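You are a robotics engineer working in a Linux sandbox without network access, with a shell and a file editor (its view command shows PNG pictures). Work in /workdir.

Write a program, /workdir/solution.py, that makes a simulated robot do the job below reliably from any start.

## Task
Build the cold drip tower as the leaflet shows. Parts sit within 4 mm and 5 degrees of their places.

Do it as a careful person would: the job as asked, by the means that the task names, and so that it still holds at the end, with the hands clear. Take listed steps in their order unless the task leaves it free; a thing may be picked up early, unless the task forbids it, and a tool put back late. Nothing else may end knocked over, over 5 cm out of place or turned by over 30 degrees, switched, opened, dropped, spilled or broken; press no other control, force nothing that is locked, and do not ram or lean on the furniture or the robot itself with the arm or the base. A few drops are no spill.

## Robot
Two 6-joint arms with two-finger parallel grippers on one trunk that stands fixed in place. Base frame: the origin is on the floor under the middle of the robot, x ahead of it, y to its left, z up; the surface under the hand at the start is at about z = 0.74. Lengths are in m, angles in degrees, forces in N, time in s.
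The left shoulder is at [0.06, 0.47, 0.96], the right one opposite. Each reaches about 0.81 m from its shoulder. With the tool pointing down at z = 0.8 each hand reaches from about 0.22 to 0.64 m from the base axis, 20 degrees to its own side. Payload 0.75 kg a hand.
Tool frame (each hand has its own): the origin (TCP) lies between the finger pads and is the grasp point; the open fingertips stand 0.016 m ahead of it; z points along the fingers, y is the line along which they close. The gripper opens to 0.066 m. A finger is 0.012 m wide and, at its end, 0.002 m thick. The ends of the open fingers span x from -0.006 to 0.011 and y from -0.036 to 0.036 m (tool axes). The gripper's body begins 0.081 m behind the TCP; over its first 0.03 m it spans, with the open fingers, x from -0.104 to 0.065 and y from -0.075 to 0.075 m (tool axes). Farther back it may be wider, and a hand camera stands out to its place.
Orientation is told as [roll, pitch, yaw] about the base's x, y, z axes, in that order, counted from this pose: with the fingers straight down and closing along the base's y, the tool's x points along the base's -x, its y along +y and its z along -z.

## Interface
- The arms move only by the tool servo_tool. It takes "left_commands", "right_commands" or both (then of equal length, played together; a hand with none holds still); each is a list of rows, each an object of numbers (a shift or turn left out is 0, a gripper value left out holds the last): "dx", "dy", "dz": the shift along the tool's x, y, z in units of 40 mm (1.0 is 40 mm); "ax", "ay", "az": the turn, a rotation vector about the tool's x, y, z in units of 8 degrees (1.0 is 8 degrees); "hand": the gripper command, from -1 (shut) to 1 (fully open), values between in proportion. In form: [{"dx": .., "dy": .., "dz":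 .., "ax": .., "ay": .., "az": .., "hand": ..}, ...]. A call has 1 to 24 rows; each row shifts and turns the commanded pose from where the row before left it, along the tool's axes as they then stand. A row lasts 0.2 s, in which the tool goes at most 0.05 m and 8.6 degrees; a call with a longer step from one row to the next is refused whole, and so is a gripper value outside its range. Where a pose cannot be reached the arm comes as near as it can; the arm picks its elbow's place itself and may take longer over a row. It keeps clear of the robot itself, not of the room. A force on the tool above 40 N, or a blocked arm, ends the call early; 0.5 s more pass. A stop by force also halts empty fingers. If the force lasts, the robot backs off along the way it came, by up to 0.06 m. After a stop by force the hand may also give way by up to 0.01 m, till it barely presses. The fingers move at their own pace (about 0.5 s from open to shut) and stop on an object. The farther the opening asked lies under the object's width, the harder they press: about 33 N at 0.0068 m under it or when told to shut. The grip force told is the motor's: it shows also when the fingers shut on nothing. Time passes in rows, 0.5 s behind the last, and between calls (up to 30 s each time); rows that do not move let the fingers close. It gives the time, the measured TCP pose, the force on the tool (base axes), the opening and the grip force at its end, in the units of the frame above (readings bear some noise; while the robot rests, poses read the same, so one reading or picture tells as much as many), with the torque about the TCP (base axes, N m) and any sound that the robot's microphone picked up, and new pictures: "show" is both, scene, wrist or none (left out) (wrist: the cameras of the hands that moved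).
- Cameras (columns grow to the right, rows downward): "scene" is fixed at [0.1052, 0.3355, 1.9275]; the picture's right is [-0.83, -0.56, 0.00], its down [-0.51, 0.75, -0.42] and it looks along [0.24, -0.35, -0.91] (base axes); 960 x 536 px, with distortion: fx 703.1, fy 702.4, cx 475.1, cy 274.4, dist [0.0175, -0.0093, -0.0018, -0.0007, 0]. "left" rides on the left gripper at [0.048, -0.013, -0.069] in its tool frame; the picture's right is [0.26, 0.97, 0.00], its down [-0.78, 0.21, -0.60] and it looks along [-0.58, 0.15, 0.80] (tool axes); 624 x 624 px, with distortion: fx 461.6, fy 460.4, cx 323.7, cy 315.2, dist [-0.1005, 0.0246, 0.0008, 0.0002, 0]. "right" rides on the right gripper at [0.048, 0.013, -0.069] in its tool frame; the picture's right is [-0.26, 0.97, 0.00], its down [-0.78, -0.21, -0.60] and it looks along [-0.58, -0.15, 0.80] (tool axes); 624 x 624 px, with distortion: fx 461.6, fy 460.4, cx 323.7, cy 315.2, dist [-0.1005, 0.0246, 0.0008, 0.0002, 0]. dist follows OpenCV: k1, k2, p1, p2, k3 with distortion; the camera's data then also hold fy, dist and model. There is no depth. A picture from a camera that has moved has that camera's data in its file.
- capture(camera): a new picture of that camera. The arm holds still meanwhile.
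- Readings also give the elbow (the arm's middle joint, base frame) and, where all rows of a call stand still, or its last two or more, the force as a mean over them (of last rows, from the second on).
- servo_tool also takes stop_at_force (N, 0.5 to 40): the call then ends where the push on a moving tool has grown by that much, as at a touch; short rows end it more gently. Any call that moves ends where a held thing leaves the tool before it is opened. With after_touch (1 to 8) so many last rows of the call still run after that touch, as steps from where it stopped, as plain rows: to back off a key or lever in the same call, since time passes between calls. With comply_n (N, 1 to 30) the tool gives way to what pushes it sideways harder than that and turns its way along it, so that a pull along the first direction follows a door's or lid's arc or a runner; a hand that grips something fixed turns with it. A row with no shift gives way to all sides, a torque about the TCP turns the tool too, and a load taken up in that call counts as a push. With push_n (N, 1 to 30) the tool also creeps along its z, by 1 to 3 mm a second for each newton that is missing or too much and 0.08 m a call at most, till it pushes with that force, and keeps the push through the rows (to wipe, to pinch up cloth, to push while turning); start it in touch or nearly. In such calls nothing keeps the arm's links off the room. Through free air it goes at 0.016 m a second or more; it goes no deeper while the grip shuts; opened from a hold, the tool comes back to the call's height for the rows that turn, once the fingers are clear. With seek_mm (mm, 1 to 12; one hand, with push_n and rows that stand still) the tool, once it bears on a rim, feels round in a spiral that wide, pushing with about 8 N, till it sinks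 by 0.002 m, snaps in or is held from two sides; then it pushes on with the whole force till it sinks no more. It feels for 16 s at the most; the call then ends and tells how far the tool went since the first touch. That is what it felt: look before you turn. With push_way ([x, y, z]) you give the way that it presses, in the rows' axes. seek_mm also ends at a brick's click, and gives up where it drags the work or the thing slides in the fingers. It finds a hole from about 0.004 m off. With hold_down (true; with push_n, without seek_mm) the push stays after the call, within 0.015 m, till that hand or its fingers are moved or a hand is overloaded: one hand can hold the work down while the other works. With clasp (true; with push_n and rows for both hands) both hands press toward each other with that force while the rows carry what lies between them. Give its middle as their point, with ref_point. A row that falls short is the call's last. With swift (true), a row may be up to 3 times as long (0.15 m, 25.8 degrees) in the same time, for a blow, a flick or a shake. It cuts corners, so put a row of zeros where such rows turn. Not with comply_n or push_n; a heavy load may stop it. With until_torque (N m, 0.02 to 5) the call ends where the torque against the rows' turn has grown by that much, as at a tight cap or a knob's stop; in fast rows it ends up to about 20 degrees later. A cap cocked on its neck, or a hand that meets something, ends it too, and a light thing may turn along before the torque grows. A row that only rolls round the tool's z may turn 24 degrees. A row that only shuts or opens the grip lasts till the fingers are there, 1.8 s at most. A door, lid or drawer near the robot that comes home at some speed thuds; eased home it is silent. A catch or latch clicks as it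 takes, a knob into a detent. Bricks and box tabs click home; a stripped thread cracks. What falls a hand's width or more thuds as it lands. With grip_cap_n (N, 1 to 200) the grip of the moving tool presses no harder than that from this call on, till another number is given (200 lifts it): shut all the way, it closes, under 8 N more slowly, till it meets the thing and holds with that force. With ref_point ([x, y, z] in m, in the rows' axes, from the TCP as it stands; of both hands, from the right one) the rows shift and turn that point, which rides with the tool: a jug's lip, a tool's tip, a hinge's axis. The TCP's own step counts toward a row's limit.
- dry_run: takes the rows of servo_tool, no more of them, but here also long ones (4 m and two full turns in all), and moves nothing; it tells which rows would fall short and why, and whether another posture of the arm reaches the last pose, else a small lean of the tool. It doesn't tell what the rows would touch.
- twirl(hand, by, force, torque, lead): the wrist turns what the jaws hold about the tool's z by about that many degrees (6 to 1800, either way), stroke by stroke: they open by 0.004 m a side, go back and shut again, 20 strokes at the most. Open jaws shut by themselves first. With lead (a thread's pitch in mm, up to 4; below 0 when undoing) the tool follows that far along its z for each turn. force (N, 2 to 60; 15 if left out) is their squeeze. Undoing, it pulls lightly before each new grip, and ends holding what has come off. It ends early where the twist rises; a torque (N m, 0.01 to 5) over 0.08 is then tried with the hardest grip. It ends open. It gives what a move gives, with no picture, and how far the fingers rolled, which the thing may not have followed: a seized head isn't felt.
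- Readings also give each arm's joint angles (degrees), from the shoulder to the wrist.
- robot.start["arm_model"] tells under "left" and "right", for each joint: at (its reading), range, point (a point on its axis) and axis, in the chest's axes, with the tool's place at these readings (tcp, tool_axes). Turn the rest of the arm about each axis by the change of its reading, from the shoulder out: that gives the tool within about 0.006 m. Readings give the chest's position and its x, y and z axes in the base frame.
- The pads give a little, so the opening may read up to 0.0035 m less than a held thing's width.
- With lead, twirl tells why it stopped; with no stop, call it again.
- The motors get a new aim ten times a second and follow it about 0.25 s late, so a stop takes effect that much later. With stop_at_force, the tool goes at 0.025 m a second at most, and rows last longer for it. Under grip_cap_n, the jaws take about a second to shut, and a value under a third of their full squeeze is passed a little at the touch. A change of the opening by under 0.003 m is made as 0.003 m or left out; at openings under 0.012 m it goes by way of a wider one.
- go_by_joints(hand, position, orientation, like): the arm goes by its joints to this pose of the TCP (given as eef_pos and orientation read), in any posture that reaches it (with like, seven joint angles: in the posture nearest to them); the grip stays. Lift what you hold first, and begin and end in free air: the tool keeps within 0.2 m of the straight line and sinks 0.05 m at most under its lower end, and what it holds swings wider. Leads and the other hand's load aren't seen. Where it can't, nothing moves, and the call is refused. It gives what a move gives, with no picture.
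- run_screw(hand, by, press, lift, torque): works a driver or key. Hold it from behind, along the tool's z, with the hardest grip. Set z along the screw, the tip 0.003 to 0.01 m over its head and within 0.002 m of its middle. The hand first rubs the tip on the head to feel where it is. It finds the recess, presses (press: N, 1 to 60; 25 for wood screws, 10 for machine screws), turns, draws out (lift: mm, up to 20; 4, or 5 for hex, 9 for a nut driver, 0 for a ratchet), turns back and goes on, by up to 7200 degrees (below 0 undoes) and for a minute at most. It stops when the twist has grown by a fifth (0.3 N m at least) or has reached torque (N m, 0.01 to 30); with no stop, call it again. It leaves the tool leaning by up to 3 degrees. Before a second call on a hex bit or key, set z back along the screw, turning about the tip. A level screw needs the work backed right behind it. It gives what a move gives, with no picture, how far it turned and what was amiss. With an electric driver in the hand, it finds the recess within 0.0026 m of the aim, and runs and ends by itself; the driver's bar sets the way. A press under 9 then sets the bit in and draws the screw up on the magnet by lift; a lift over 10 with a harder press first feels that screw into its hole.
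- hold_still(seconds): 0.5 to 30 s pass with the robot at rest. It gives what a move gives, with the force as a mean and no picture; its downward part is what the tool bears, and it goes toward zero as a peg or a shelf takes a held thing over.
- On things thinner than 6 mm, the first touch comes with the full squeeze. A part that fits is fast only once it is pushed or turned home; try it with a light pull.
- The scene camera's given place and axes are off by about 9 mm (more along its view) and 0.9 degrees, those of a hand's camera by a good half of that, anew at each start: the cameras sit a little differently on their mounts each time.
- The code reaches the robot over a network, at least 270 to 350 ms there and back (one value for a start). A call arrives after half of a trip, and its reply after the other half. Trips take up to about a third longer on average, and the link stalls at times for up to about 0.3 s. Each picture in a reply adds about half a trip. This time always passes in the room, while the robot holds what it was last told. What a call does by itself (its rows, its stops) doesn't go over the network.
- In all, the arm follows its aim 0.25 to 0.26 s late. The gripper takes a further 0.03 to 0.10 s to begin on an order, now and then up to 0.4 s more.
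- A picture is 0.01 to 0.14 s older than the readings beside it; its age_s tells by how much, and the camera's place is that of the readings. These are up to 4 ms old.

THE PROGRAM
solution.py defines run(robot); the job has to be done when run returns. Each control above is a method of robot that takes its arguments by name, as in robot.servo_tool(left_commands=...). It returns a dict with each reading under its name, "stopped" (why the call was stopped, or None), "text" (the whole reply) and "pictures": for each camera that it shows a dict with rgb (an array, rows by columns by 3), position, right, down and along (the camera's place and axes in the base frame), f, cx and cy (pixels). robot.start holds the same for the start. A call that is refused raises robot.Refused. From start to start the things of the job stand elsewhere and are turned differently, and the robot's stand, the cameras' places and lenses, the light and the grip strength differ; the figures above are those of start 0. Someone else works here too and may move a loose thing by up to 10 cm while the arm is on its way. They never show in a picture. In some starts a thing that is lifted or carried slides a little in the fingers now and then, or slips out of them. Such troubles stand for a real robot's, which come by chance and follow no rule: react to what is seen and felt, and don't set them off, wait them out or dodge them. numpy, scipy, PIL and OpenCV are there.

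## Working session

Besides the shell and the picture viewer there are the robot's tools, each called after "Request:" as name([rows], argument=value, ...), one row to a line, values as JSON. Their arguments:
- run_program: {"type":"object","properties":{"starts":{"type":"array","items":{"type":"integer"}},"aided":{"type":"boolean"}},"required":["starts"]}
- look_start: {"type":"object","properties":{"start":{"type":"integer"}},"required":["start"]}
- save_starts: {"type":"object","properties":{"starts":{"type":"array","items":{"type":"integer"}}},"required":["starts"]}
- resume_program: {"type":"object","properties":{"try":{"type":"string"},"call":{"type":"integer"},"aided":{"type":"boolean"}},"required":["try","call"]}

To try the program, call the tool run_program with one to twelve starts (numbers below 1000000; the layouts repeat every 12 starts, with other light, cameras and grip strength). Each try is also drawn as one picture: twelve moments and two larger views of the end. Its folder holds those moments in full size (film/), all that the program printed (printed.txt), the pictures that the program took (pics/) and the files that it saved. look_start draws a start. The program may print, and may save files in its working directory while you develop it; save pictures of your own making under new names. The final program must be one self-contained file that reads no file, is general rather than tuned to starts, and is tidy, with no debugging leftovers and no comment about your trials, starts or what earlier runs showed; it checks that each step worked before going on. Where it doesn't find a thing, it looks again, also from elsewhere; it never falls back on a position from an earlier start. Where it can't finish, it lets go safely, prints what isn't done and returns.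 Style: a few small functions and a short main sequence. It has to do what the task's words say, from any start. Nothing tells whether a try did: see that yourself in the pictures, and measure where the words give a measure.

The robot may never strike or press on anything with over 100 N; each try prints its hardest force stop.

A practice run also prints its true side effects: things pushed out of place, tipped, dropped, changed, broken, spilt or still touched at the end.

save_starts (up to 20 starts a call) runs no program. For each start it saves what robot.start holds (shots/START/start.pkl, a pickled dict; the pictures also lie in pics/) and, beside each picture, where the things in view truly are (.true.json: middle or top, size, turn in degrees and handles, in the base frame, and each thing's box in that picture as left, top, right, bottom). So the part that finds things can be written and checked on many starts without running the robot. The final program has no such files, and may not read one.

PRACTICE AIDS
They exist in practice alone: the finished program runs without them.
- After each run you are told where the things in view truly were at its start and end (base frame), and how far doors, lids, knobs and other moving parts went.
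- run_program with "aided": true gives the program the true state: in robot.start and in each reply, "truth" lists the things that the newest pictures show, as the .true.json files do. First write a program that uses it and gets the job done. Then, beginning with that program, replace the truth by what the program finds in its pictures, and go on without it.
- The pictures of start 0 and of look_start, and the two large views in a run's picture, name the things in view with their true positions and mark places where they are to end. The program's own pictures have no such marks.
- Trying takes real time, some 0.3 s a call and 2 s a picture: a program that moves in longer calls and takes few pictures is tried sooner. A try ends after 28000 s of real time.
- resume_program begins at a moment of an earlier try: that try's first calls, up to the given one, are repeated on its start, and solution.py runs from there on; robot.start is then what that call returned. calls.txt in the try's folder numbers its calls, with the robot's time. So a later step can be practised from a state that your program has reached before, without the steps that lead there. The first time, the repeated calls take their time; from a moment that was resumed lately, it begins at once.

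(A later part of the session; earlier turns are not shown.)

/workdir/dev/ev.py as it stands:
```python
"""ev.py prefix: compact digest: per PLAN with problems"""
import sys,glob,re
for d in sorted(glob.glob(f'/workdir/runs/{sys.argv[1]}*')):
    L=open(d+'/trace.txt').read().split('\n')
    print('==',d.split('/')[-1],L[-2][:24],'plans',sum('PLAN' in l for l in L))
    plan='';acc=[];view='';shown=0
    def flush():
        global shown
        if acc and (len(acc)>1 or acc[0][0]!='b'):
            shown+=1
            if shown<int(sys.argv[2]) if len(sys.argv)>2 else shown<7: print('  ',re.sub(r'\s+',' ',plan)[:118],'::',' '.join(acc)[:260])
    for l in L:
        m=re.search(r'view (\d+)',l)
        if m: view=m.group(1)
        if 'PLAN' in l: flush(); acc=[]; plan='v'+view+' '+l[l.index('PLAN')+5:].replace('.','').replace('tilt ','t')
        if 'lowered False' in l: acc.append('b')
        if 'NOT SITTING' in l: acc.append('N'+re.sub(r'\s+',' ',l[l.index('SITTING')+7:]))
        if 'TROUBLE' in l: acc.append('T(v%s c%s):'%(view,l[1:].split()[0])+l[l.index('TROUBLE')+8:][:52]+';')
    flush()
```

Request:
run_program(starts=[41,42,43,45,46,47,48,49,50,51], aided=true)

```text
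start 41: the program ran to its end; ended at 1092 s after 561 calls; force stops 0; side effects: none; picture: runs/019_start41/film.png
truly, at the start (base frame, m): tower base middle [0.488, -0.114, 0.758], turned -91.0 degrees; walnut pillar middle [0.496, 0.218, 0.815], turned 95.0 degrees; walnut pillar middle [0.5, 0.162, 0.815], turned 95.0 degrees; walnut pillar middle [0.505, 0.106, 0.815], turned 95.0 degrees; walnut pillar middle [0.551, 0.223, 0.815], turned 95.0 degrees; walnut pillar middle [0.556, 0.167, 0.815], turned 95.0 degrees; walnut pillar middle [0.561, 0.111, 0.815], turned 95.0 degrees; walnut shelf middle [0.356, 0.065, 0.746], turned -90.0 degrees; walnut shelf middle [0.359, 0.241, 0.746], turned -167.0 degrees; glass carafe middle [0.323, -0.294, 0.782], turned 83.0 degrees; grounds chamber middle [0.358, -0.425, 0.778], turned 75.0 degrees; white filter middle [0.617, -0.396, 0.774], turned 136.0 degrees; water flask middle [0.445, -0.274, 0.785], turned 19.0 degrees; flask lid middle [0.504, -0.388, 0.755], turned -120.0 degrees; tower leaflet middle [0.71, -0.057, 0.873], turned -86.0 degrees
truly, at the end (base frame, m): tower base middle [0.488, -0.114, 0.758], turned -91.0 degrees; walnut pillar middle [0.456, -0.169, 0.825], turned 64.0 degrees; walnut pillar middle [0.552, -0.115, 0.937], turned 33.0 degrees; walnut pillar middle [0.552, -0.114, 0.825], turned 49.0 degrees; walnut pillar middle [0.457, -0.058, 0.825], turned 79.0 degrees; walnut pillar middle [0.456, -0.058, 0.937], turned 63.0 degrees; walnut pillar middle [0.456, -0.169, 0.937], turned 49.0 degrees; walnut shelf middle [0.504, -0.114, 0.868], turned -91.0 degrees; walnut shelf middle [0.479, -0.128, 0.98], turned 149.0 degrees; glass carafe middle [0.488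, -0.115, 0.804], turned 97.0 degrees; grounds chamber middle [0.488, -0.113, 0.9], turned 103.0 degrees; white filter middle [0.488, -0.113, 0.914], turned 179.0 degrees; water flask middle [0.488, -0.114, 1.019], turned 32.0 degrees; flask lid middle [0.487, -0.115, 1.071], turned -46.0 degrees; roast sign middle [0.495, -0.715, 0.813], turned 0.0 degrees; sign holder middle [0.495, -0.715, 0.751], turned 0.0 degrees
truly, parts that move: door lever turns from 0 (shut) to 40 (open) degrees: -0 at the start, -0 to -0 on the way, -0 at the end; light switch rocker turns from -7 (shut) to 7 (open) degrees: 7 at the start, 7 to 7 on the way, 7 at the end
The tower is built.

start 42: the program ran to its end; ended at 799 s after 405 calls; force stops 0; side effects: none; picture: runs/019_start42/film.png
truly, at the start (base frame, m): tower base middle [0.421, -0.074, 0.758], turned -98.0 degrees; walnut pillar middle [0.503, 0.286, 0.815], turned 96.0 degrees; walnut pillar middle [0.509, 0.23, 0.815], turned 96.0 degrees; walnut pillar middle [0.515, 0.175, 0.815], turned 96.0 degrees; walnut pillar middle [0.559, 0.292, 0.815], turned 96.0 degrees; walnut pillar middle [0.565, 0.237, 0.815], turned 96.0 degrees; walnut pillar middle [0.571, 0.181, 0.815], turned 96.0 degrees; walnut shelf middle [0.389, 0.109, 0.746], turned -91.0 degrees; walnut shelf middle [0.35, 0.288, 0.746], turned 32.0 degrees; glass carafe middle [0.405, -0.425, 0.782], turned -1.0 degrees; grounds chamber middle [0.381, -0.305, 0.778], turned -172.0 degrees; white filter middle [0.498, -0.369, 0.774], turned -37.0 degrees; water flask middle [0.511, -0.238, 0.785], turned -16.0 degrees; flask lid middle [0.643, -0.344, 0.755], turned -116.0 degrees; peg board middle [0.537, 0.234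, 0.751], turned -84.0 degrees; tower leaflet middle [0.729, -0.075, 0.873], turned -90.0 degrees
truly, at the end (base frame, m): tower base middle [0.421, -0.074, 0.758], turned -98.0 degrees; walnut pillar middle [0.382, -0.125, 0.825], turned 75.0 degrees; walnut pillar middle [0.397, -0.015, 0.825], turned 75.0 degrees; walnut pillar middle [0.397, -0.016, 0.937], turned 74.0 degrees; walnut pillar middle [0.485, -0.083, 0.825], turned 90.0 degrees; walnut pillar middle [0.485, -0.084, 0.937], turned 134.0 degrees; walnut pillar middle [0.383, -0.125, 0.937], turned 29.0 degrees; walnut shelf middle [0.438, -0.076, 0.868], turned -98.0 degrees; walnut shelf middle [0.438, -0.077, 0.98], turned -98.0 degrees; glass carafe middle [0.421, -0.074, 0.804], turned 38.0 degrees; grounds chamber middle [0.422, -0.074, 0.9], turned -149.0 degrees; white filter middle [0.422, -0.074, 0.914], turned 2.0 degrees; water flask middle [0.422, -0.075, 1.019], turned 7.0 degrees; flask lid middle [0.422, -0.075, 1.072], turned -78.0 degrees; roast sign middle [0.495, -0.665, 0.813], turned 0.0 degrees; black-labelled bean jar middle [0.415, -0.745, 0.775], turned -90.0 degrees
The tower is built.

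start 43: the program ran to its end; ended at 871 s after 443 calls; force stops 0; side effects: none; picture: runs/019_start43/film.png
truly, at the start (base frame, m): tower base middle [0.464, 0.02, 0.758], turned -108.0 degrees; walnut pillar middle [0.493, 0.337, 0.815], turned 105.0 degrees; walnut pillar middle [0.507, 0.283, 0.815], turned 105.0 degrees; walnut pillar middle [0.521, 0.229, 0.815], turned 105.0 degrees; walnut pillar middle [0.547, 0.351, 0.815], turned 105.0 degrees; walnut pillar middle [0.561, 0.297, 0.815], turned 105.0 degrees; walnut pillar middle [0.575, 0.243, 0.815], turned 105.0 degrees; walnut shelf middle [0.356, 0.215, 0.746], turned -90.0 degrees; walnut shelf middle [0.325, 0.366, 0.746], turned 178.0 degrees; glass carafe middle [0.303, -0.017, 0.782], turned -2.0 degrees; grounds chamber middle [0.284, -0.156, 0.778], turned 71.0 degrees; white filter middle [0.41, -0.169, 0.774], turned -30.0 degrees; water flask middle [0.481, -0.29, 0.785], turned -5.0 degrees; flask lid middle [0.611, -0.258, 0.755], turned -116.0 degrees; peg board middle [0.534, 0.29, 0.751], turned -75.0 degrees
truly, at the end (base frame, m): tower base middle [0.464, 0.02, 0.758], turned -108.0 degrees; walnut pillar middle [0.525, 0.0, 0.825], turned 103.0 degrees; walnut pillar middle [0.417, -0.023, 0.825], turned 86.0 degrees; walnut pillar middle [0.451, 0.083, 0.825], turned 87.0 degrees; walnut pillar middle [0.416, -0.023, 0.937], turned 72.0 degrees; walnut pillar middle [0.451, 0.083, 0.937], turned 72.0 degrees; walnut pillar middle [0.525, 0.0, 0.937], turned 28.0 degrees; walnut shelf middle [0.48, 0.015, 0.868], turned -108.0 degrees; walnut shelf middle [0.461, 0.036, 0.98], turned 12.0 degrees; glass carafe middle [0.464, 0.019,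 0.804], turned 10.0 degrees; grounds chamber middle [0.464, 0.019, 0.9], turned 38.0 degrees; white filter middle [0.465, 0.018, 0.914], turned -48.0 degrees; water flask middle [0.465, 0.02, 1.019], turned -37.0 degrees; flask lid middle [0.465, 0.019, 1.072], turned -44.0 degrees; roast sign middle [0.495, -0.565, 0.813], turned 0.0 degrees; black-labelled bean jar middle [0.415, -0.645, 0.775], turned -90.0 degrees
Setback: the flask is not where it was.
The tower is built.

start 45: the program ran to its end; ended at 911 s after 455 calls; force stops 0; side effects: none; picture: runs/019_start45/film.png
truly, at the start (base frame, m): tower base middle [0.5, -0.008, 0.758], turned -94.0 degrees; walnut pillar middle [0.574, 0.306, 0.815], turned 91.0 degrees; walnut pillar middle [0.575, 0.25, 0.815], turned 91.0 degrees; walnut pillar middle [0.577, 0.194, 0.815], turned 91.0 degrees; walnut pillar middle [0.63, 0.307, 0.815], turned 91.0 degrees; walnut pillar middle [0.631, 0.251, 0.815], turned 91.0 degrees; walnut pillar middle [0.633, 0.195, 0.815], turned 91.0 degrees; walnut shelf middle [0.368, 0.176, 0.746], turned -99.0 degrees; walnut shelf middle [0.422, 0.369, 0.746], turned 31.0 degrees; glass carafe middle [0.323, -0.142, 0.782], turned -11.0 degrees; grounds chamber middle [0.312, -0.039, 0.778], turned 5.0 degrees; white filter middle [0.654, -0.279, 0.774], turned 33.0 degrees; water flask middle [0.461, -0.186, 0.785], turned 46.0 degrees; flask lid middle [0.419, -0.345, 0.755], turned 16.0 degrees
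truly, at the end (base frame, m): tower base middle [0.5, -0.008, 0.758], turned -94.0 degrees; walnut pillar middle [0.465, -0.061, 0.825], turned 57.0 degrees; walnut pillar middle [0.472, 0.049, 0.825], turned 74.0 degrees; walnut pillar middle [0.565, -0.012, 0.825], turned 28.0 degrees; walnut pillar middle [0.465, -0.061, 0.937], turned 85.0 degrees; walnut pillar middle [0.472, 0.05, 0.937], turned 57.0 degrees; walnut pillar middle [0.565, -0.013, 0.937], turned 27.0 degrees; walnut shelf middle [0.517, -0.009, 0.868], turned -93.0 degrees; walnut shelf middle [0.517, -0.009, 0.98], turned -94.0 degrees; glass carafe middle [0.501, -0.008, 0.804], turned -14.0 degrees; grounds chamber middle [0.501, -0.007, 0.9], turned 31.0 degrees; white filter middle [0.503, -0.008, 0.914], turned 59.0 degrees; water flask middle [0.502, -0.008, 1.019], turned 117.0 degrees; flask lid middle [0.502, -0.008, 1.071], turned 117.0 degrees; roast sign middle [0.545, -0.615, 0.813], turned 0.0 degrees; black-labelled bean jar middle [0.465, -0.695, 0.775], turned -90.0 degrees
truly, parts that move: light switch rocker turns from -7 (shut) to 7 (open) degrees: 7 at the start, 7 to 7 on the way, 7 at the end
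The tower is built.

start 46: the program ran to its end; ended at 992 s after 477 calls; force stops 0; side effects: none; picture: runs/019_start46/film.png
truly, at the start (base frame, m): tower base middle [0.473, 0.031, 0.758], turned -96.0 degrees; walnut pillar middle [0.493, 0.399, 0.815], turned 90.0 degrees; walnut pillar middle [0.494, 0.343, 0.815], turned 90.0 degrees; walnut pillar middle [0.494, 0.287, 0.815], turned 90.0 degrees; walnut pillar middle [0.549, 0.4, 0.815], turned 90.0 degrees; walnut pillar middle [0.55, 0.344, 0.815], turned 90.0 degrees; walnut pillar middle [0.55, 0.288, 0.815], turned 90.0 degrees; walnut shelf middle [0.373, 0.223, 0.746], turned -85.0 degrees; walnut shelf middle [0.337, 0.398, 0.746], turned -162.0 degrees; glass carafe middle [0.303, -0.18, 0.782], turned 91.0 degrees; grounds chamber middle [0.409, -0.289, 0.778], turned 155.0 degrees; white filter middle [0.315, -0.3, 0.774], turned -174.0 degrees; water flask middle [0.437, -0.165, 0.785], turned 5.0 degrees; flask lid middle [0.299, -0.01, 0.755], turned 124.0 degrees; peg board middle [0.522, 0.344, 0.751], turned -90.0 degrees; tower leaflet middle [0.709, 0.06, 0.873], turned -93.0 degrees
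truly, at the end (base frame, m): tower base middle [0.473, 0.031, 0.758], turned -96.0 degrees; walnut pillar middle [0.435, -0.02, 0.825], turned 70.0 degrees; walnut pillar middle [0.435, -0.02, 0.937], turned 54.0 degrees; walnut pillar middle [0.537, 0.024, 0.937], turned 85.0 degrees; walnut pillar middle [0.448, 0.09, 0.937], turned 69.0 degrees; walnut pillar middle [0.447, 0.09, 0.825], turned 83.0 degrees; walnut shelf middle [0.489, 0.029, 0.868], turned -96.0 degrees; walnut shelf middle [0.467, 0.047, 0.98], turned 23.0 degrees; glass carafe middle [0.473, 0.031, 0.804], turned 55.0 degrees; grounds chamber middle [0.473, 0.032, 0.9], turned 118.0 degrees; white filter middle [0.473, 0.031, 0.914], turned 124.0 degrees; water flask middle [0.474, 0.032, 1.019], turned -77.0 degrees; flask lid middle [0.474, 0.033, 1.071], turned 176.0 degrees; roast sign middle [0.495, -0.565, 0.813], turned 0.0 degrees; black-labelled bean jar middle [0.415, -0.645, 0.775], turned -90.0 degrees; sign holder middle [0.495, -0.565, 0.751], turned 0.0 degrees
truly, parts that move: door lever turns from 0 (shut) to 40 (open) degrees: -0 at the start, -0 to -0 on the way, -0 at the end; light switch rocker turns from -7 (shut) to 7 (open) degrees: 7 at the start, 7 to 7 on the way, 7 at the end
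Setback: the pillar does not sit right.
The tower is built.

start 47: the program ran to its end; ended at 1034 s after 524 calls; force stops 0; side effects: none; picture: runs/019_start47/film.png
truly, at the start (base frame, m): tower base middle [0.449, -0.112, 0.758], turned -92.0 degrees; walnut pillar middle [0.498, 0.192, 0.815], turned 93.0 degrees; walnut pillar middle [0.501, 0.136, 0.815], turned 93.0 degrees; walnut pillar middle [0.503, 0.08, 0.815], turned 93.0 degrees; walnut pillar middle [0.554, 0.195, 0.815], turned 93.0 degrees; walnut pillar middle [0.557, 0.139, 0.815], turned 93.0 degrees; walnut pillar middle [0.559, 0.083, 0.815], turned 93.0 degrees; walnut shelf middle [0.354, 0.072, 0.746], turned -90.0 degrees; walnut shelf middle [0.362, 0.256, 0.746], turned -121.0 degrees; glass carafe middle [0.299, -0.286, 0.782], turned -151.0 degrees; grounds chamber middle [0.286, -0.388, 0.778], turned 82.0 degrees; white filter middle [0.466, -0.475, 0.774], turned 106.0 degrees; water flask middle [0.522, -0.317, 0.785], turned -64.0 degrees; flask lid middle [0.71, -0.427, 0.755], turned 132.0 degrees; door lever middle [0.764, 0.611, 1.021], turned to -0.0 degrees (shut 0.0, open 40.0); tower leaflet middle [0.703, -0.114, 0.873], turned -92.0 degrees
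truly, at the end (base frame, m): tower base middle [0.449, -0.112, 0.758], turned -92.0 degrees; walnut pillar middle [0.419, -0.055, 0.825], turned 62.0 degrees; walnut pillar middle [0.416, -0.166, 0.825], turned 46.0 degrees; walnut pillar middle [0.514, -0.114, 0.825], turned 153.0 degrees; walnut pillar middle [0.514, -0.115, 0.937], turned 61.0 degrees; walnut pillar middle [0.419, -0.055, 0.937], turned 61.0 degrees; walnut pillar middle [0.416, -0.166, 0.937], turned 61.0 degrees; walnut shelf middle [0.466, -0.113, 0.868], turned -92.0 degrees; walnut shelf middle [0.466, -0.113, 0.98], turned -92.0 degrees; glass carafe middle [0.45, -0.112, 0.804], turned -137.0 degrees; grounds chamber middle [0.45, -0.113, 0.9], turned 111.0 degrees; white filter middle [0.45, -0.113, 0.914], turned 150.0 degrees; water flask middle [0.45, -0.112, 1.019], turned -35.0 degrees; flask lid middle [0.45, -0.113, 1.072], turned 176.0 degrees; roast sign middle [0.495, -0.715, 0.813], turned 0.0 degrees; sign holder middle [0.495, -0.715, 0.751], turned 0.0 degrees
truly, parts that move: door lever turns from 0 (shut) to 40 (open) degrees: -0 at the start, -0 to -0 on the way, -0 at the end
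The tower is built.

start 48: the program ran to its end; ended at 1022 s after 540 calls; force stops 0; side effects: none; picture: runs/019_start48/film.png
truly, at the start (base frame, m): tower base middle [0.539, -0.124, 0.758], turned -87.0 degrees; walnut pillar middle [0.529, 0.209, 0.815], turned 90.0 degrees; walnut pillar middle [0.529, 0.153, 0.815], turned 90.0 degrees; walnut pillar middle [0.529, 0.097, 0.815], turned 90.0 degrees; walnut pillar middle [0.585, 0.209, 0.815], turned 90.0 degrees; walnut pillar middle [0.585, 0.153, 0.815], turned 90.0 degrees; walnut pillar middle [0.585, 0.097, 0.815], turned 90.0 degrees; walnut shelf middle [0.423, 0.058, 0.746], turned -90.0 degrees; walnut shelf middle [0.417, 0.22, 0.746], turned -96.0 degrees; glass carafe middle [0.359, -0.215, 0.782], turned 69.0 degrees; grounds chamber middle [0.678, -0.412, 0.778], turned -134.0 degrees; white filter middle [0.456, -0.286, 0.774], turned -9.0 degrees; water flask middle [0.575, -0.275, 0.785], turned 90.0 degrees; flask lid middle [0.505, -0.438, 0.755], turned -12.0 degrees; tower leaflet middle [0.741, -0.08, 0.873], turned -90.0 degrees
truly, at the end (base frame, m): tower base middle [0.539, -0.124, 0.758], turned -87.0 degrees; walnut pillar middle [0.51, -0.181, 0.825], turned 34.0 degrees; walnut pillar middle [0.603, -0.12, 0.825], turned 48.0 degrees; walnut pillar middle [0.504, -0.07, 0.825], turned 94.0 degrees; walnut pillar middle [0.602, -0.121, 0.937], turned 49.0 degrees; walnut pillar middle [0.504, -0.071, 0.937], turned 94.0 degrees; walnut pillar middle [0.509, -0.181, 0.937], turned 34.0 degrees; walnut shelf middle [0.555, -0.123, 0.868], turned -87.0 degrees; walnut shelf middle [0.555, -0.123, 0.98], turned -87.0 degrees; glass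 carafe middle [0.539, -0.124, 0.804], turned 58.0 degrees; grounds chamber middle [0.539, -0.124, 0.9], turned -100.0 degrees; white filter middle [0.539, -0.124, 0.914], turned -6.0 degrees; water flask middle [0.538, -0.124, 1.019], turned 93.0 degrees; flask lid middle [0.537, -0.125, 1.072], turned -24.0 degrees; roast sign middle [0.545, -0.715, 0.813], turned 0.0 degrees; black-labelled bean jar middle [0.465, -0.795, 0.775], turned -90.0 degrees
truly, parts that move: light switch rocker turns from -7 (shut) to 7 (open) degrees: 7 at the start, 7 to 7 on the way, 7 at the end
The tower is built.

start 49: the program ran to its end; ended at 907 s after 383 calls; force stops 4, the hardest at 56 N; side effects: cd pillar3 on the floor; picture: runs/019_start49/film.png
truly, at the start (base frame, m): tower base middle [0.405, -0.064, 0.758], turned -94.0 degrees; walnut pillar middle [0.391, 0.287, 0.815], turned 86.0 degrees; walnut pillar middle [0.387, 0.231, 0.815], turned 86.0 degrees; walnut pillar middle [0.383, 0.175, 0.815], turned 86.0 degrees; walnut pillar middle [0.447, 0.282, 0.815], turned 86.0 degrees; walnut pillar middle [0.443, 0.227, 0.815], turned 86.0 degrees; walnut pillar middle [0.438, 0.171, 0.815], turned 86.0 degrees; walnut shelf middle [0.27, 0.119, 0.746], turned -91.0 degrees; walnut shelf middle [0.248, 0.294, 0.746], turned -30.0 degrees; glass carafe middle [0.225, -0.265, 0.782], turned -79.0 degrees; grounds chamber middle [0.21, -0.038, 0.778], turned 33.0 degrees; white filter middle [0.339, -0.369, 0.774], turned 124.0 degrees; water flask middle [0.431, -0.244, 0.785], turned 28.0 degrees; flask lid middle [0.518, -0.402, 0.755], turned -158.0 degrees; roast sign middle [0.395, -0.665, 0.813], turned 0.0 degrees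; peg board middle [0.415, 0.229, 0.751], turned -94.0 degrees
truly, at the end (base frame, m): tower base middle [0.405, -0.064, 0.758], turned -94.0 degrees; walnut pillar middle [0.369, -0.117, 0.825], turned 83.0 degrees; walnut pillar middle [0.388, 0.231, 0.815], turned 85.0 degrees; walnut pillar middle [0.383, 0.175, 0.815], turned 85.0 degrees; walnut pillar middle [0.443, 0.227, 0.815], turned 85.0 degrees; walnut pillar middle [0.439, 0.171, 0.815], turned 85.0 degrees; walnut shelf middle [0.27, 0.119, 0.746], turned -91.0 degrees; walnut shelf middle [0.248, 0.294, 0.746], turned -30.0 degrees; glass carafe middle [0.406, -0.064, 0.804], turned -23.0 degrees; grounds chamber middle [0.21, -0.038, 0.778], turned 33.0 degrees; white filter middle [0.339, -0.369, 0.774], turned 124.0 degrees; water flask middle [0.431, -0.244, 0.785], turned 28.0 degrees; flask lid middle [0.518, -0.402, 0.755], turned -158.0 degrees; roast sign middle [0.395, -0.665, 0.813], turned 0.0 degrees; sign holder middle [0.395, -0.665, 0.751], turned 0.0 degrees; black-labelled bean jar middle [0.315, -0.745, 0.775], turned -90.0 degrees
truly, parts that move: door lever turns from 0 (shut) to 40 (open) degrees: -0 at the start, -0 to -0 on the way, -0 at the end; light switch rocker turns from -7 (shut) to 7 (open) degrees: 7 at the start, 7 to 7 on the way, 7 at the end
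Setback: the carafe is not where it was.
Setback: the pillar has slipped in the left hand.
Setback: the pillar has slipped in the left hand.
Setback: not to be seen: pillar.
Setback: the left arm stopped: stopped in row 12 (left hand): the force on the tool passed its limit at 47 N (the readings are from after the stop); the commanded pose is now the measured one.
Setback: the left arm stopped: stopped in row 12 (left hand): the force on the tool passed its limit at 47 N (the readings are from after the stop); the commanded pose is now the measured one.
Setback: the left arm stopped: stopped in row 14 (left hand): the force on the tool passed its limit at 46 N (the readings are from after the stop); the commanded pose is now the measured one.
Setback: the left arm stopped: stopped in row 12 (left hand): the force on the tool passed its limit at 56 N (the readings are from after the stop); the commanded pose is now the measured one.
Not built in: pillar, pillar, shelf, chamber, filter, pillar, pillar, pillar, shelf, flask, lid

start 50: the program ran to its end; ended at 1089 s after 572 calls; force stops 0; side effects: none; picture: runs/019_start50/film.png
truly, at the start (base frame, m): tower base middle [0.47, -0.183, 0.758], turned -72.0 degrees; walnut pillar middle [0.517, 0.155, 0.815], turned 88.0 degrees; walnut pillar middle [0.516, 0.099, 0.815], turned 88.0 degrees; walnut pillar middle [0.514, 0.043, 0.815], turned 88.0 degrees; walnut pillar middle [0.573, 0.154, 0.815], turned 88.0 degrees; walnut pillar middle [0.572, 0.098, 0.815], turned 88.0 degrees; walnut pillar middle [0.57, 0.042, 0.815], turned 88.0 degrees; walnut shelf middle [0.388, 0.023, 0.746], turned -81.0 degrees; walnut shelf middle [0.363, 0.204, 0.746], turned -72.0 degrees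; glass carafe middle [0.296, -0.221, 0.782], turned 101.0 degrees; grounds chamber middle [0.315, -0.126, 0.778], turned 98.0 degrees; white filter middle [0.445, -0.524, 0.774], turned -59.0 degrees; water flask middle [0.383, -0.368, 0.785], turned -175.0 degrees; flask lid middle [0.511, -0.409, 0.755], turned -83.0 degrees; tower leaflet middle [0.715, -0.206, 0.873], turned -90.0 degrees; door middle [0.764, 0.85, 0.999], turned to 0.0 degrees (shut 0.0, open 100.0)
truly, at the end (base frame, m): tower base middle [0.47, -0.183, 0.758], turned -72.0 degrees; walnut pillar middle [0.457, -0.245, 0.825], turned 31.0 degrees; walnut pillar middle [0.532, -0.163, 0.825], turned 46.0 degrees; walnut pillar middle [0.423, -0.14, 0.825], turned 48.0 degrees; walnut pillar middle [0.423, -0.14, 0.937], turned 95.0 degrees; walnut pillar middle [0.457, -0.246, 0.937], turned 37.0 degrees; walnut pillar middle [0.532, -0.163, 0.937], turned 45.0 degrees; walnut shelf middle [0.486, -0.178, 0.868], turned -72.0 degrees; walnut shelf middle [0.486, -0.178, 0.98], turned -72.0 degrees; glass carafe middle [0.47, -0.182, 0.804], turned 89.0 degrees; grounds chamber middle [0.471, -0.183, 0.9], turned 74.0 degrees; white filter middle [0.472, -0.182, 0.914], turned -52.0 degrees; water flask middle [0.471, -0.183, 1.019], turned -157.0 degrees; flask lid middle [0.472, -0.183, 1.071], turned -35.0 degrees; roast sign middle [0.495, -0.765, 0.813], turned 0.0 degrees; sign holder middle [0.495, -0.765, 0.751], turned 0.0 degrees
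truly, parts that move: door turns from 0 (shut) to 100 (open) degrees: 0 at the start, 0 to 0 on the way, 0 at the end; door lever turns from 0 (shut) to 40 (open) degrees: -0 at the start, -0 to -0 on the way, -0 at the end; light switch rocker turns from -7 (shut) to 7 (open) degrees: 7 at the start, 7 to 7 on the way, 7 at the end
Setback: the filter has slipped in the right hand.
The tower is built.

start 51: the program ran to its end; ended at 881 s after 460 calls; force stops 0; side effects: none; picture: runs/019_start51/film.png
truly, at the start (base frame, m): tower base middle [0.484, 0.028, 0.758], turned -72.0 degrees; walnut pillar middle [0.528, 0.307, 0.815], turned 87.0 degrees; walnut pillar middle [0.525, 0.251, 0.815], turned 87.0 degrees; walnut pillar middle [0.522, 0.195, 0.815], turned 87.0 degrees; walnut pillar middle [0.584, 0.304, 0.815], turned 87.0 degrees; walnut pillar middle [0.581, 0.249, 0.815], turned 87.0 degrees; walnut pillar middle [0.578, 0.193, 0.815], turned 87.0 degrees; walnut shelf middle [0.347, 0.235, 0.746], turned -103.0 degrees; walnut shelf middle [0.335, 0.422, 0.746], turned -70.0 degrees; glass carafe middle [0.319, -0.096, 0.782], turned 3.0 degrees; grounds chamber middle [0.304, -0.286, 0.778], turned -31.0 degrees; white filter middle [0.3, 0.048, 0.774], turned -41.0 degrees; water flask middle [0.565, -0.305, 0.785], turned -178.0 degrees; flask lid middle [0.464, -0.246, 0.755], turned -54.0 degrees; peg board middle [0.553, 0.25, 0.751], turned -93.0 degrees; tower leaflet middle [0.719, 0.045, 0.873], turned -90.0 degrees
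truly, at the end (base frame, m): tower base middle [0.484, 0.028, 0.758], turned -72.0 degrees; walnut pillar middle [0.546, 0.047, 0.825], turned 89.0 degrees; walnut pillar middle [0.437, 0.072, 0.825], turned 89.0 degrees; walnut pillar middle [0.546, 0.047, 0.937], turned 75.0 degrees; walnut pillar middle [0.47, -0.034, 0.825], turned 60.0 degrees; walnut pillar middle [0.471, -0.035, 0.937], turned 74.0 degrees; walnut pillar middle [0.436, 0.072, 0.937], turned 75.0 degrees; walnut shelf middle [0.481, 0.012, 0.868], turned 167.0 degrees; walnut shelf middle [0.481, 0.013, 0.98], turned 167.0 degrees; glass carafe middle [0.483, 0.028, 0.804], turned 20.0 degrees; grounds chamber middle [0.485, 0.028, 0.9], turned -119.0 degrees; white filter middle [0.483, 0.028, 0.914], turned -54.0 degrees; water flask middle [0.485, 0.029, 1.019], turned -71.0 degrees; flask lid middle [0.484, 0.029, 1.072], turned -128.0 degrees; roast sign middle [0.495, -0.565, 0.813], turned 0.0 degrees; black-labelled bean jar middle [0.415, -0.645, 0.775], turned -90.0 degrees
truly, parts that move: light switch rocker turns from -7 (shut) to 7 (open) degrees: 7 at the start, 7 to 7 on the way, 7 at the end
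The tower is built.
```

```bash
cd /workdir; python3 dev/ev.py 019 12; awk '/TROUBLE the pillar has slipped/{f=1} f' runs/019_start49/trace.txt | cut -c1-200 | head -70
```

```text
== 019_start41 [561 1239s c180s] END plans 18
== 019_start42 [405 1046s c153s] END plans 13
== 019_start43 [443 1120s c160s] END plans 14
   v85 right t38 flask [ 478 -289 740] hd -60 -> flask [460 20 974] hd 57 final :: T(v86 c358):the flask is not where it was;
== 019_start45 [455 1138s c149s] END plans 13
   v55 right t30 filter [ 652 -283 740] hd 15 -> filter [499 -9 880] hd 41 final :: N 3 [ 3.1 0.4 2.8 0.2 -0.4 0.8]
   v81 left t30 shelf [430 354 740] hd 61 -> shelf [500 -10 974] hd -64 final :: N 6 [-1.1 0.7 4.4 -0.1 0.2 -0.3]
== 019_start46 [477 1186s c161s] END plans 13
   v56 right t38 filter [ 315 -300 740] hd 120 -> filter [473 32 880] hd 53 final :: N 3 [ 3.3 -0.2 4.4 -0.1 -0.3 -0. ] N 3 [ 3.1 -0.9 3.1 -0.1 -0.5 0. ]
   v78 left t10 pillar [550 346 752] hd -15 -> pillar [451 94 874] hd -38 final :: N 4 [ 5.8 2. 1.3 -0.1 0. -0. ] T(v84 c359):the pillar does not sit right;
== 019_start47 [524 1217s c173s] END plans 17
   v30 right t46 pillar [504 83 752] hd 45 -> pillar [ 515 -112 762] hd 103 final :: b b
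== 019_start48 [540 1216s c173s] END plans 18
== 019_start49 [383 1236s c365s] END plans 3
   v right t0 carafe [ 222 -265 740] hd 0 -> carafe [405 -67 762] hd 56 final :: T(v31 c96):the carafe is not where it was;
   v49 left t30 pillar [448 279 752] hd -60 -> pillar [469 -72 762] hd -49 final :: T(v51 c163):the pillar has slipped in the left hand; b b b b b T(v57 c182):the pillar has slipped in the left hand; T(v57 c239):not to be seen: pillar; T(v57 c278):the left arm stopped: stopped in row 12 (left hand):; T(v57 c308):the left arm stopped: stopped 
== 019_start50 [572 1286s c179s] END plans 18
   v66 right t10 filter [ 451 -523 740] hd -15 -> filter [ 475 -181 880] hd 33 final :: T(v69 c288):the filter has slipped in the right hand;
== 019_start51 [460 1077s c148s] END plans 13
[163 605s c105s] TROUBLE the pillar has slipped in the left hand
[163 605s c105s] FREE HAND
[165 608s c105s]   view 52 measure_load pillar [ 3.4 -0.3  1.3  0.5 -0.  -0.3] match 0.82 n 56
[165 609s c106s]   view 52 measure_load pillar [ 3.3 -0.2  1.4  0.7  0.3 -0.4] match 0.82 n 55
[168 614s c106s]   view 53 measure_load pillar [ 0.7 -0.  -0.4 -0.2  0.   0.1] match 0.76 n 57
[168 615s c107s]   view 53 measure_load pillar [ 0.3  0.   0.1 -0.1  0.9  0.1] match 0.75 n 56
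[169 616s c107s]   lowered False [12.1  5.5 21.4  1.  -2.2  0.6] F [-0.4, -0.1, 16.8]
[171 619s c107s]   view 54 measure_load pillar [ 5.4  0.1 -2.8  0.3  0.  -0.2] match 0.49 n 46
[171 619s c107s]   view 54 measure_load pillar [ 6.1  0.1 -2.7  0.7  4.8 -0.4] match 0.83 n 42
[172 620s c107s]   lowered False [ 8.8  4.9 18.3  0.8 -1.5  0.6] F [0.2, -0.4, 13.5]
[174 623s c107s]   view 55 measure_load pillar [ 3.  -0.4 -2.2  0.3 -0.  -0.3] match 0.53 n 38
[174 623s c107s]   view 55 measure_load pillar [ 2.9 -0.3 -2.1  1.2  2.2 -1. ] match 0.84 n 36
[175 624s c107s]   lowered False [ 9.6  5.6 18.5  0.9 -1.9  0.4] F [2.6, -0.5, 13.9]
[177 627s c108s]   view 56 measure_load pillar [ 1.5  0.  -1.1 -0.2  0.   0.2] match 0.57 n 35
[177 627s c108s]   view 56 measure_load pillar [ 0.4  0.1 -0.2 -0.1  4.3  0.2] match 0.76 n 33
[177 627s c108s]   view 56 measure_load pillar [ 1.7  0.2  0.4 -0.3  1.5  0.3] match 0.68 n 43
[177 627s c108s]   view 56 measure_load pillar [-0.   0.5 -1.7 -0.4  1.6  0.5] match 0.49 n 44
[177 627s c108s]   view 56 measure_load pillar [ 1.3  0.7 -1.2 -0.3  0.6  0.5] match 0.17 n 42
[177 627s c108s]   view 56 measure_load pillar [ 1.9 -0.1 -0.1 -1.2  1.7  0.5] match 0.40 n 53
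[177 627s c108s]   view 56 measure_load pillar [-0.   0.2  0.3  0.1 -8.2  0. ] match 0.79 n 32
[177 627s c108s]   view 56 measure_load pillar [ 0.6 -0.   0.6 -2.2  4.3  0.3] match 0.43 n 80
[177 628s c108s]   view 56 measure_load pillar [ 0.1  0.1  0.   0.3 -0.6 -0.3] match 0.34 n 25
[178 630s c108s]   lowered False [ 9.6  5.9 19.5  0.9 -1.7  0.5] F [-0.1, -0.9, 14.1]
[180 632s c109s]   view 57 measure_load pillar [ 2.2  0.1 -1.9 -0.2  0.   0.3] match 0.58 n 31
[180 632s c109s]   view 57 measure_load pillar [ 1.6  0.1 -1.3 -0.3  3.6  0.3] match 0.84 n 30
[181 634s c109s]   lowered False [ 6.8  4.1 17.3  0.7 -1.3  0.4] F [0.2, -1.0, 12.5]
[182 635s c109s] TROUBLE the pillar has slipped in the left hand
[182 635s c109s] FREE HAND
[185 640s c109s] !! servo_tool None ['heard: thud']
[211 678s c115s] AT SEAT 3 ['pillar']
[216 695s c121s]   close look pillar [411. 440. 740.] 0.15 1
[220 700s c122s]   close look pillar [ 542. -121.  752.] 0.28 1
[220 700s c122s] FOUND standing missing ['pillar'] base [405. -67. 740.]; leaflet [526. -71. 740.]; pillar [440. 168. 752.]; lid [ 513. -406.  740.]; pillar [385. 174. 752.]; flask [ 429. -248.  740.]
[222 948s c309s]   close look pillar [ 163. -466.  763.] LYING 90 89 0.01 1
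[225 952s c309s]   close look pillar [ 452. -624.  763.] LYING 90 179 0.07 1
[228 956s c309s]   close look pillar [ 417. -628.  763.] LYING 90 176 0.11 1
[231 961s c310s]   close look pillar [ 166. -272.  751.] LYING 90 -90 0.03 1
[233 963s c310s]   close look pillar [ 166. -259.  751.] LYING 90 -90 0.01 1
[236 968s c310s]   close look pillar [ 409. -642.  763.] LYING 90 156 0.06 1
[239 973s c310s]   close look pillar [ 167. -221.  751.] LYING 90 -91 0.01 1
[239 973s c310s] FOUND lying missing ['pillar'] base [405. -67. 740.]; leaflet [526. -71. 740.]; pillar [440. 168. 752.]; lid [ 513. -406.  740.]; pillar [385. 174. 752.]; flask [ 429. -248.  740.]; s
[239 973s c310s] TROUBLE not to be seen: pillar
[239 973s c310s] FREE HAND
[267 1024s c316s] AT SEAT 3 ['pillar', 'filter']
[269 1044s c325s]   close look pillar [219. 402. 740.] 0.12 1
[271 1046s c325s]   close look pillar [215. 401. 752.] 0.10 1
[275 1051s c325s]   close look filter [ 335. -371.  740.] 0.60 1
[278 1056s c326s] !! servo_tool stopped in row 12 (left hand): the force on the tool passed its limit at 47 N (the readings are from after the stop); the commanded pose is now the measured one ['stops
[278 1056s c326s] TROUBLE the left arm stopped: stopped in row 12 (left hand): the force on the tool passed its limit at 47 N (the readings are from after the stop); the commanded pose is now the meas
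[278 1056s c326s] FREE HAND
[305 1103s c332s] AT SEAT 3 ['pillar']
[308 1116s c337s] !! servo_tool stopped in row 12 (left hand): the force on the tool passed its limit at 47 N (the readings are from after the stop); the commanded pose is now the measured one ['stops
[308 1116s c337s] TROUBLE the left arm stopped: stopped in row 12 (left hand): the force on the tool passed its limit at 47 N (the readings are from after the stop); the commanded pose is now the meas
[308 1116s c337s] FREE HAND
[335 1155s c344s] AT SEAT 3 ['pillar']
[339 1170s c350s] !! servo_tool stopped in row 14 (left hand): the force on the tool passed its limit at 46 N (the readings are from after the stop); the commanded pose is now the measured one ['stops
[339 1170s c350s] TROUBLE the left arm stopped: stopped in row 14 (left hand): the force on the tool passed its limit at 46 N (the readings are from after the stop); the commanded pose is now the meas
[339 1170s c350s] FREE HAND
[367 1208s c356s] AT SEAT 3 ['pillar', 'filter']
[372 1226s c364s]   close look pillar [218. 400. 752.] 0.11 1
[374 1227s c364s]   close look pillar [217. 400. 740.] 0.11 1
[378 1231s c365s]   close look filter [ 335. -371.  740.] 0.59 1
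[381 1235s c365s] !! servo_tool stopped in row 12 (left hand): the force on the tool passed its limit at 56 N (the readings are from after the stop); the commanded pose is now the measured one ['stops
[381 1235s c365s] TROUBLE the left arm stopped: stopped in row 12 (left hand): the force on the tool passed its limit at 56 N (the readings are from after the stop); the commanded pose is now the meas
[381 1235s c365s] FREE HAND
[383 1236s c365s] END
```

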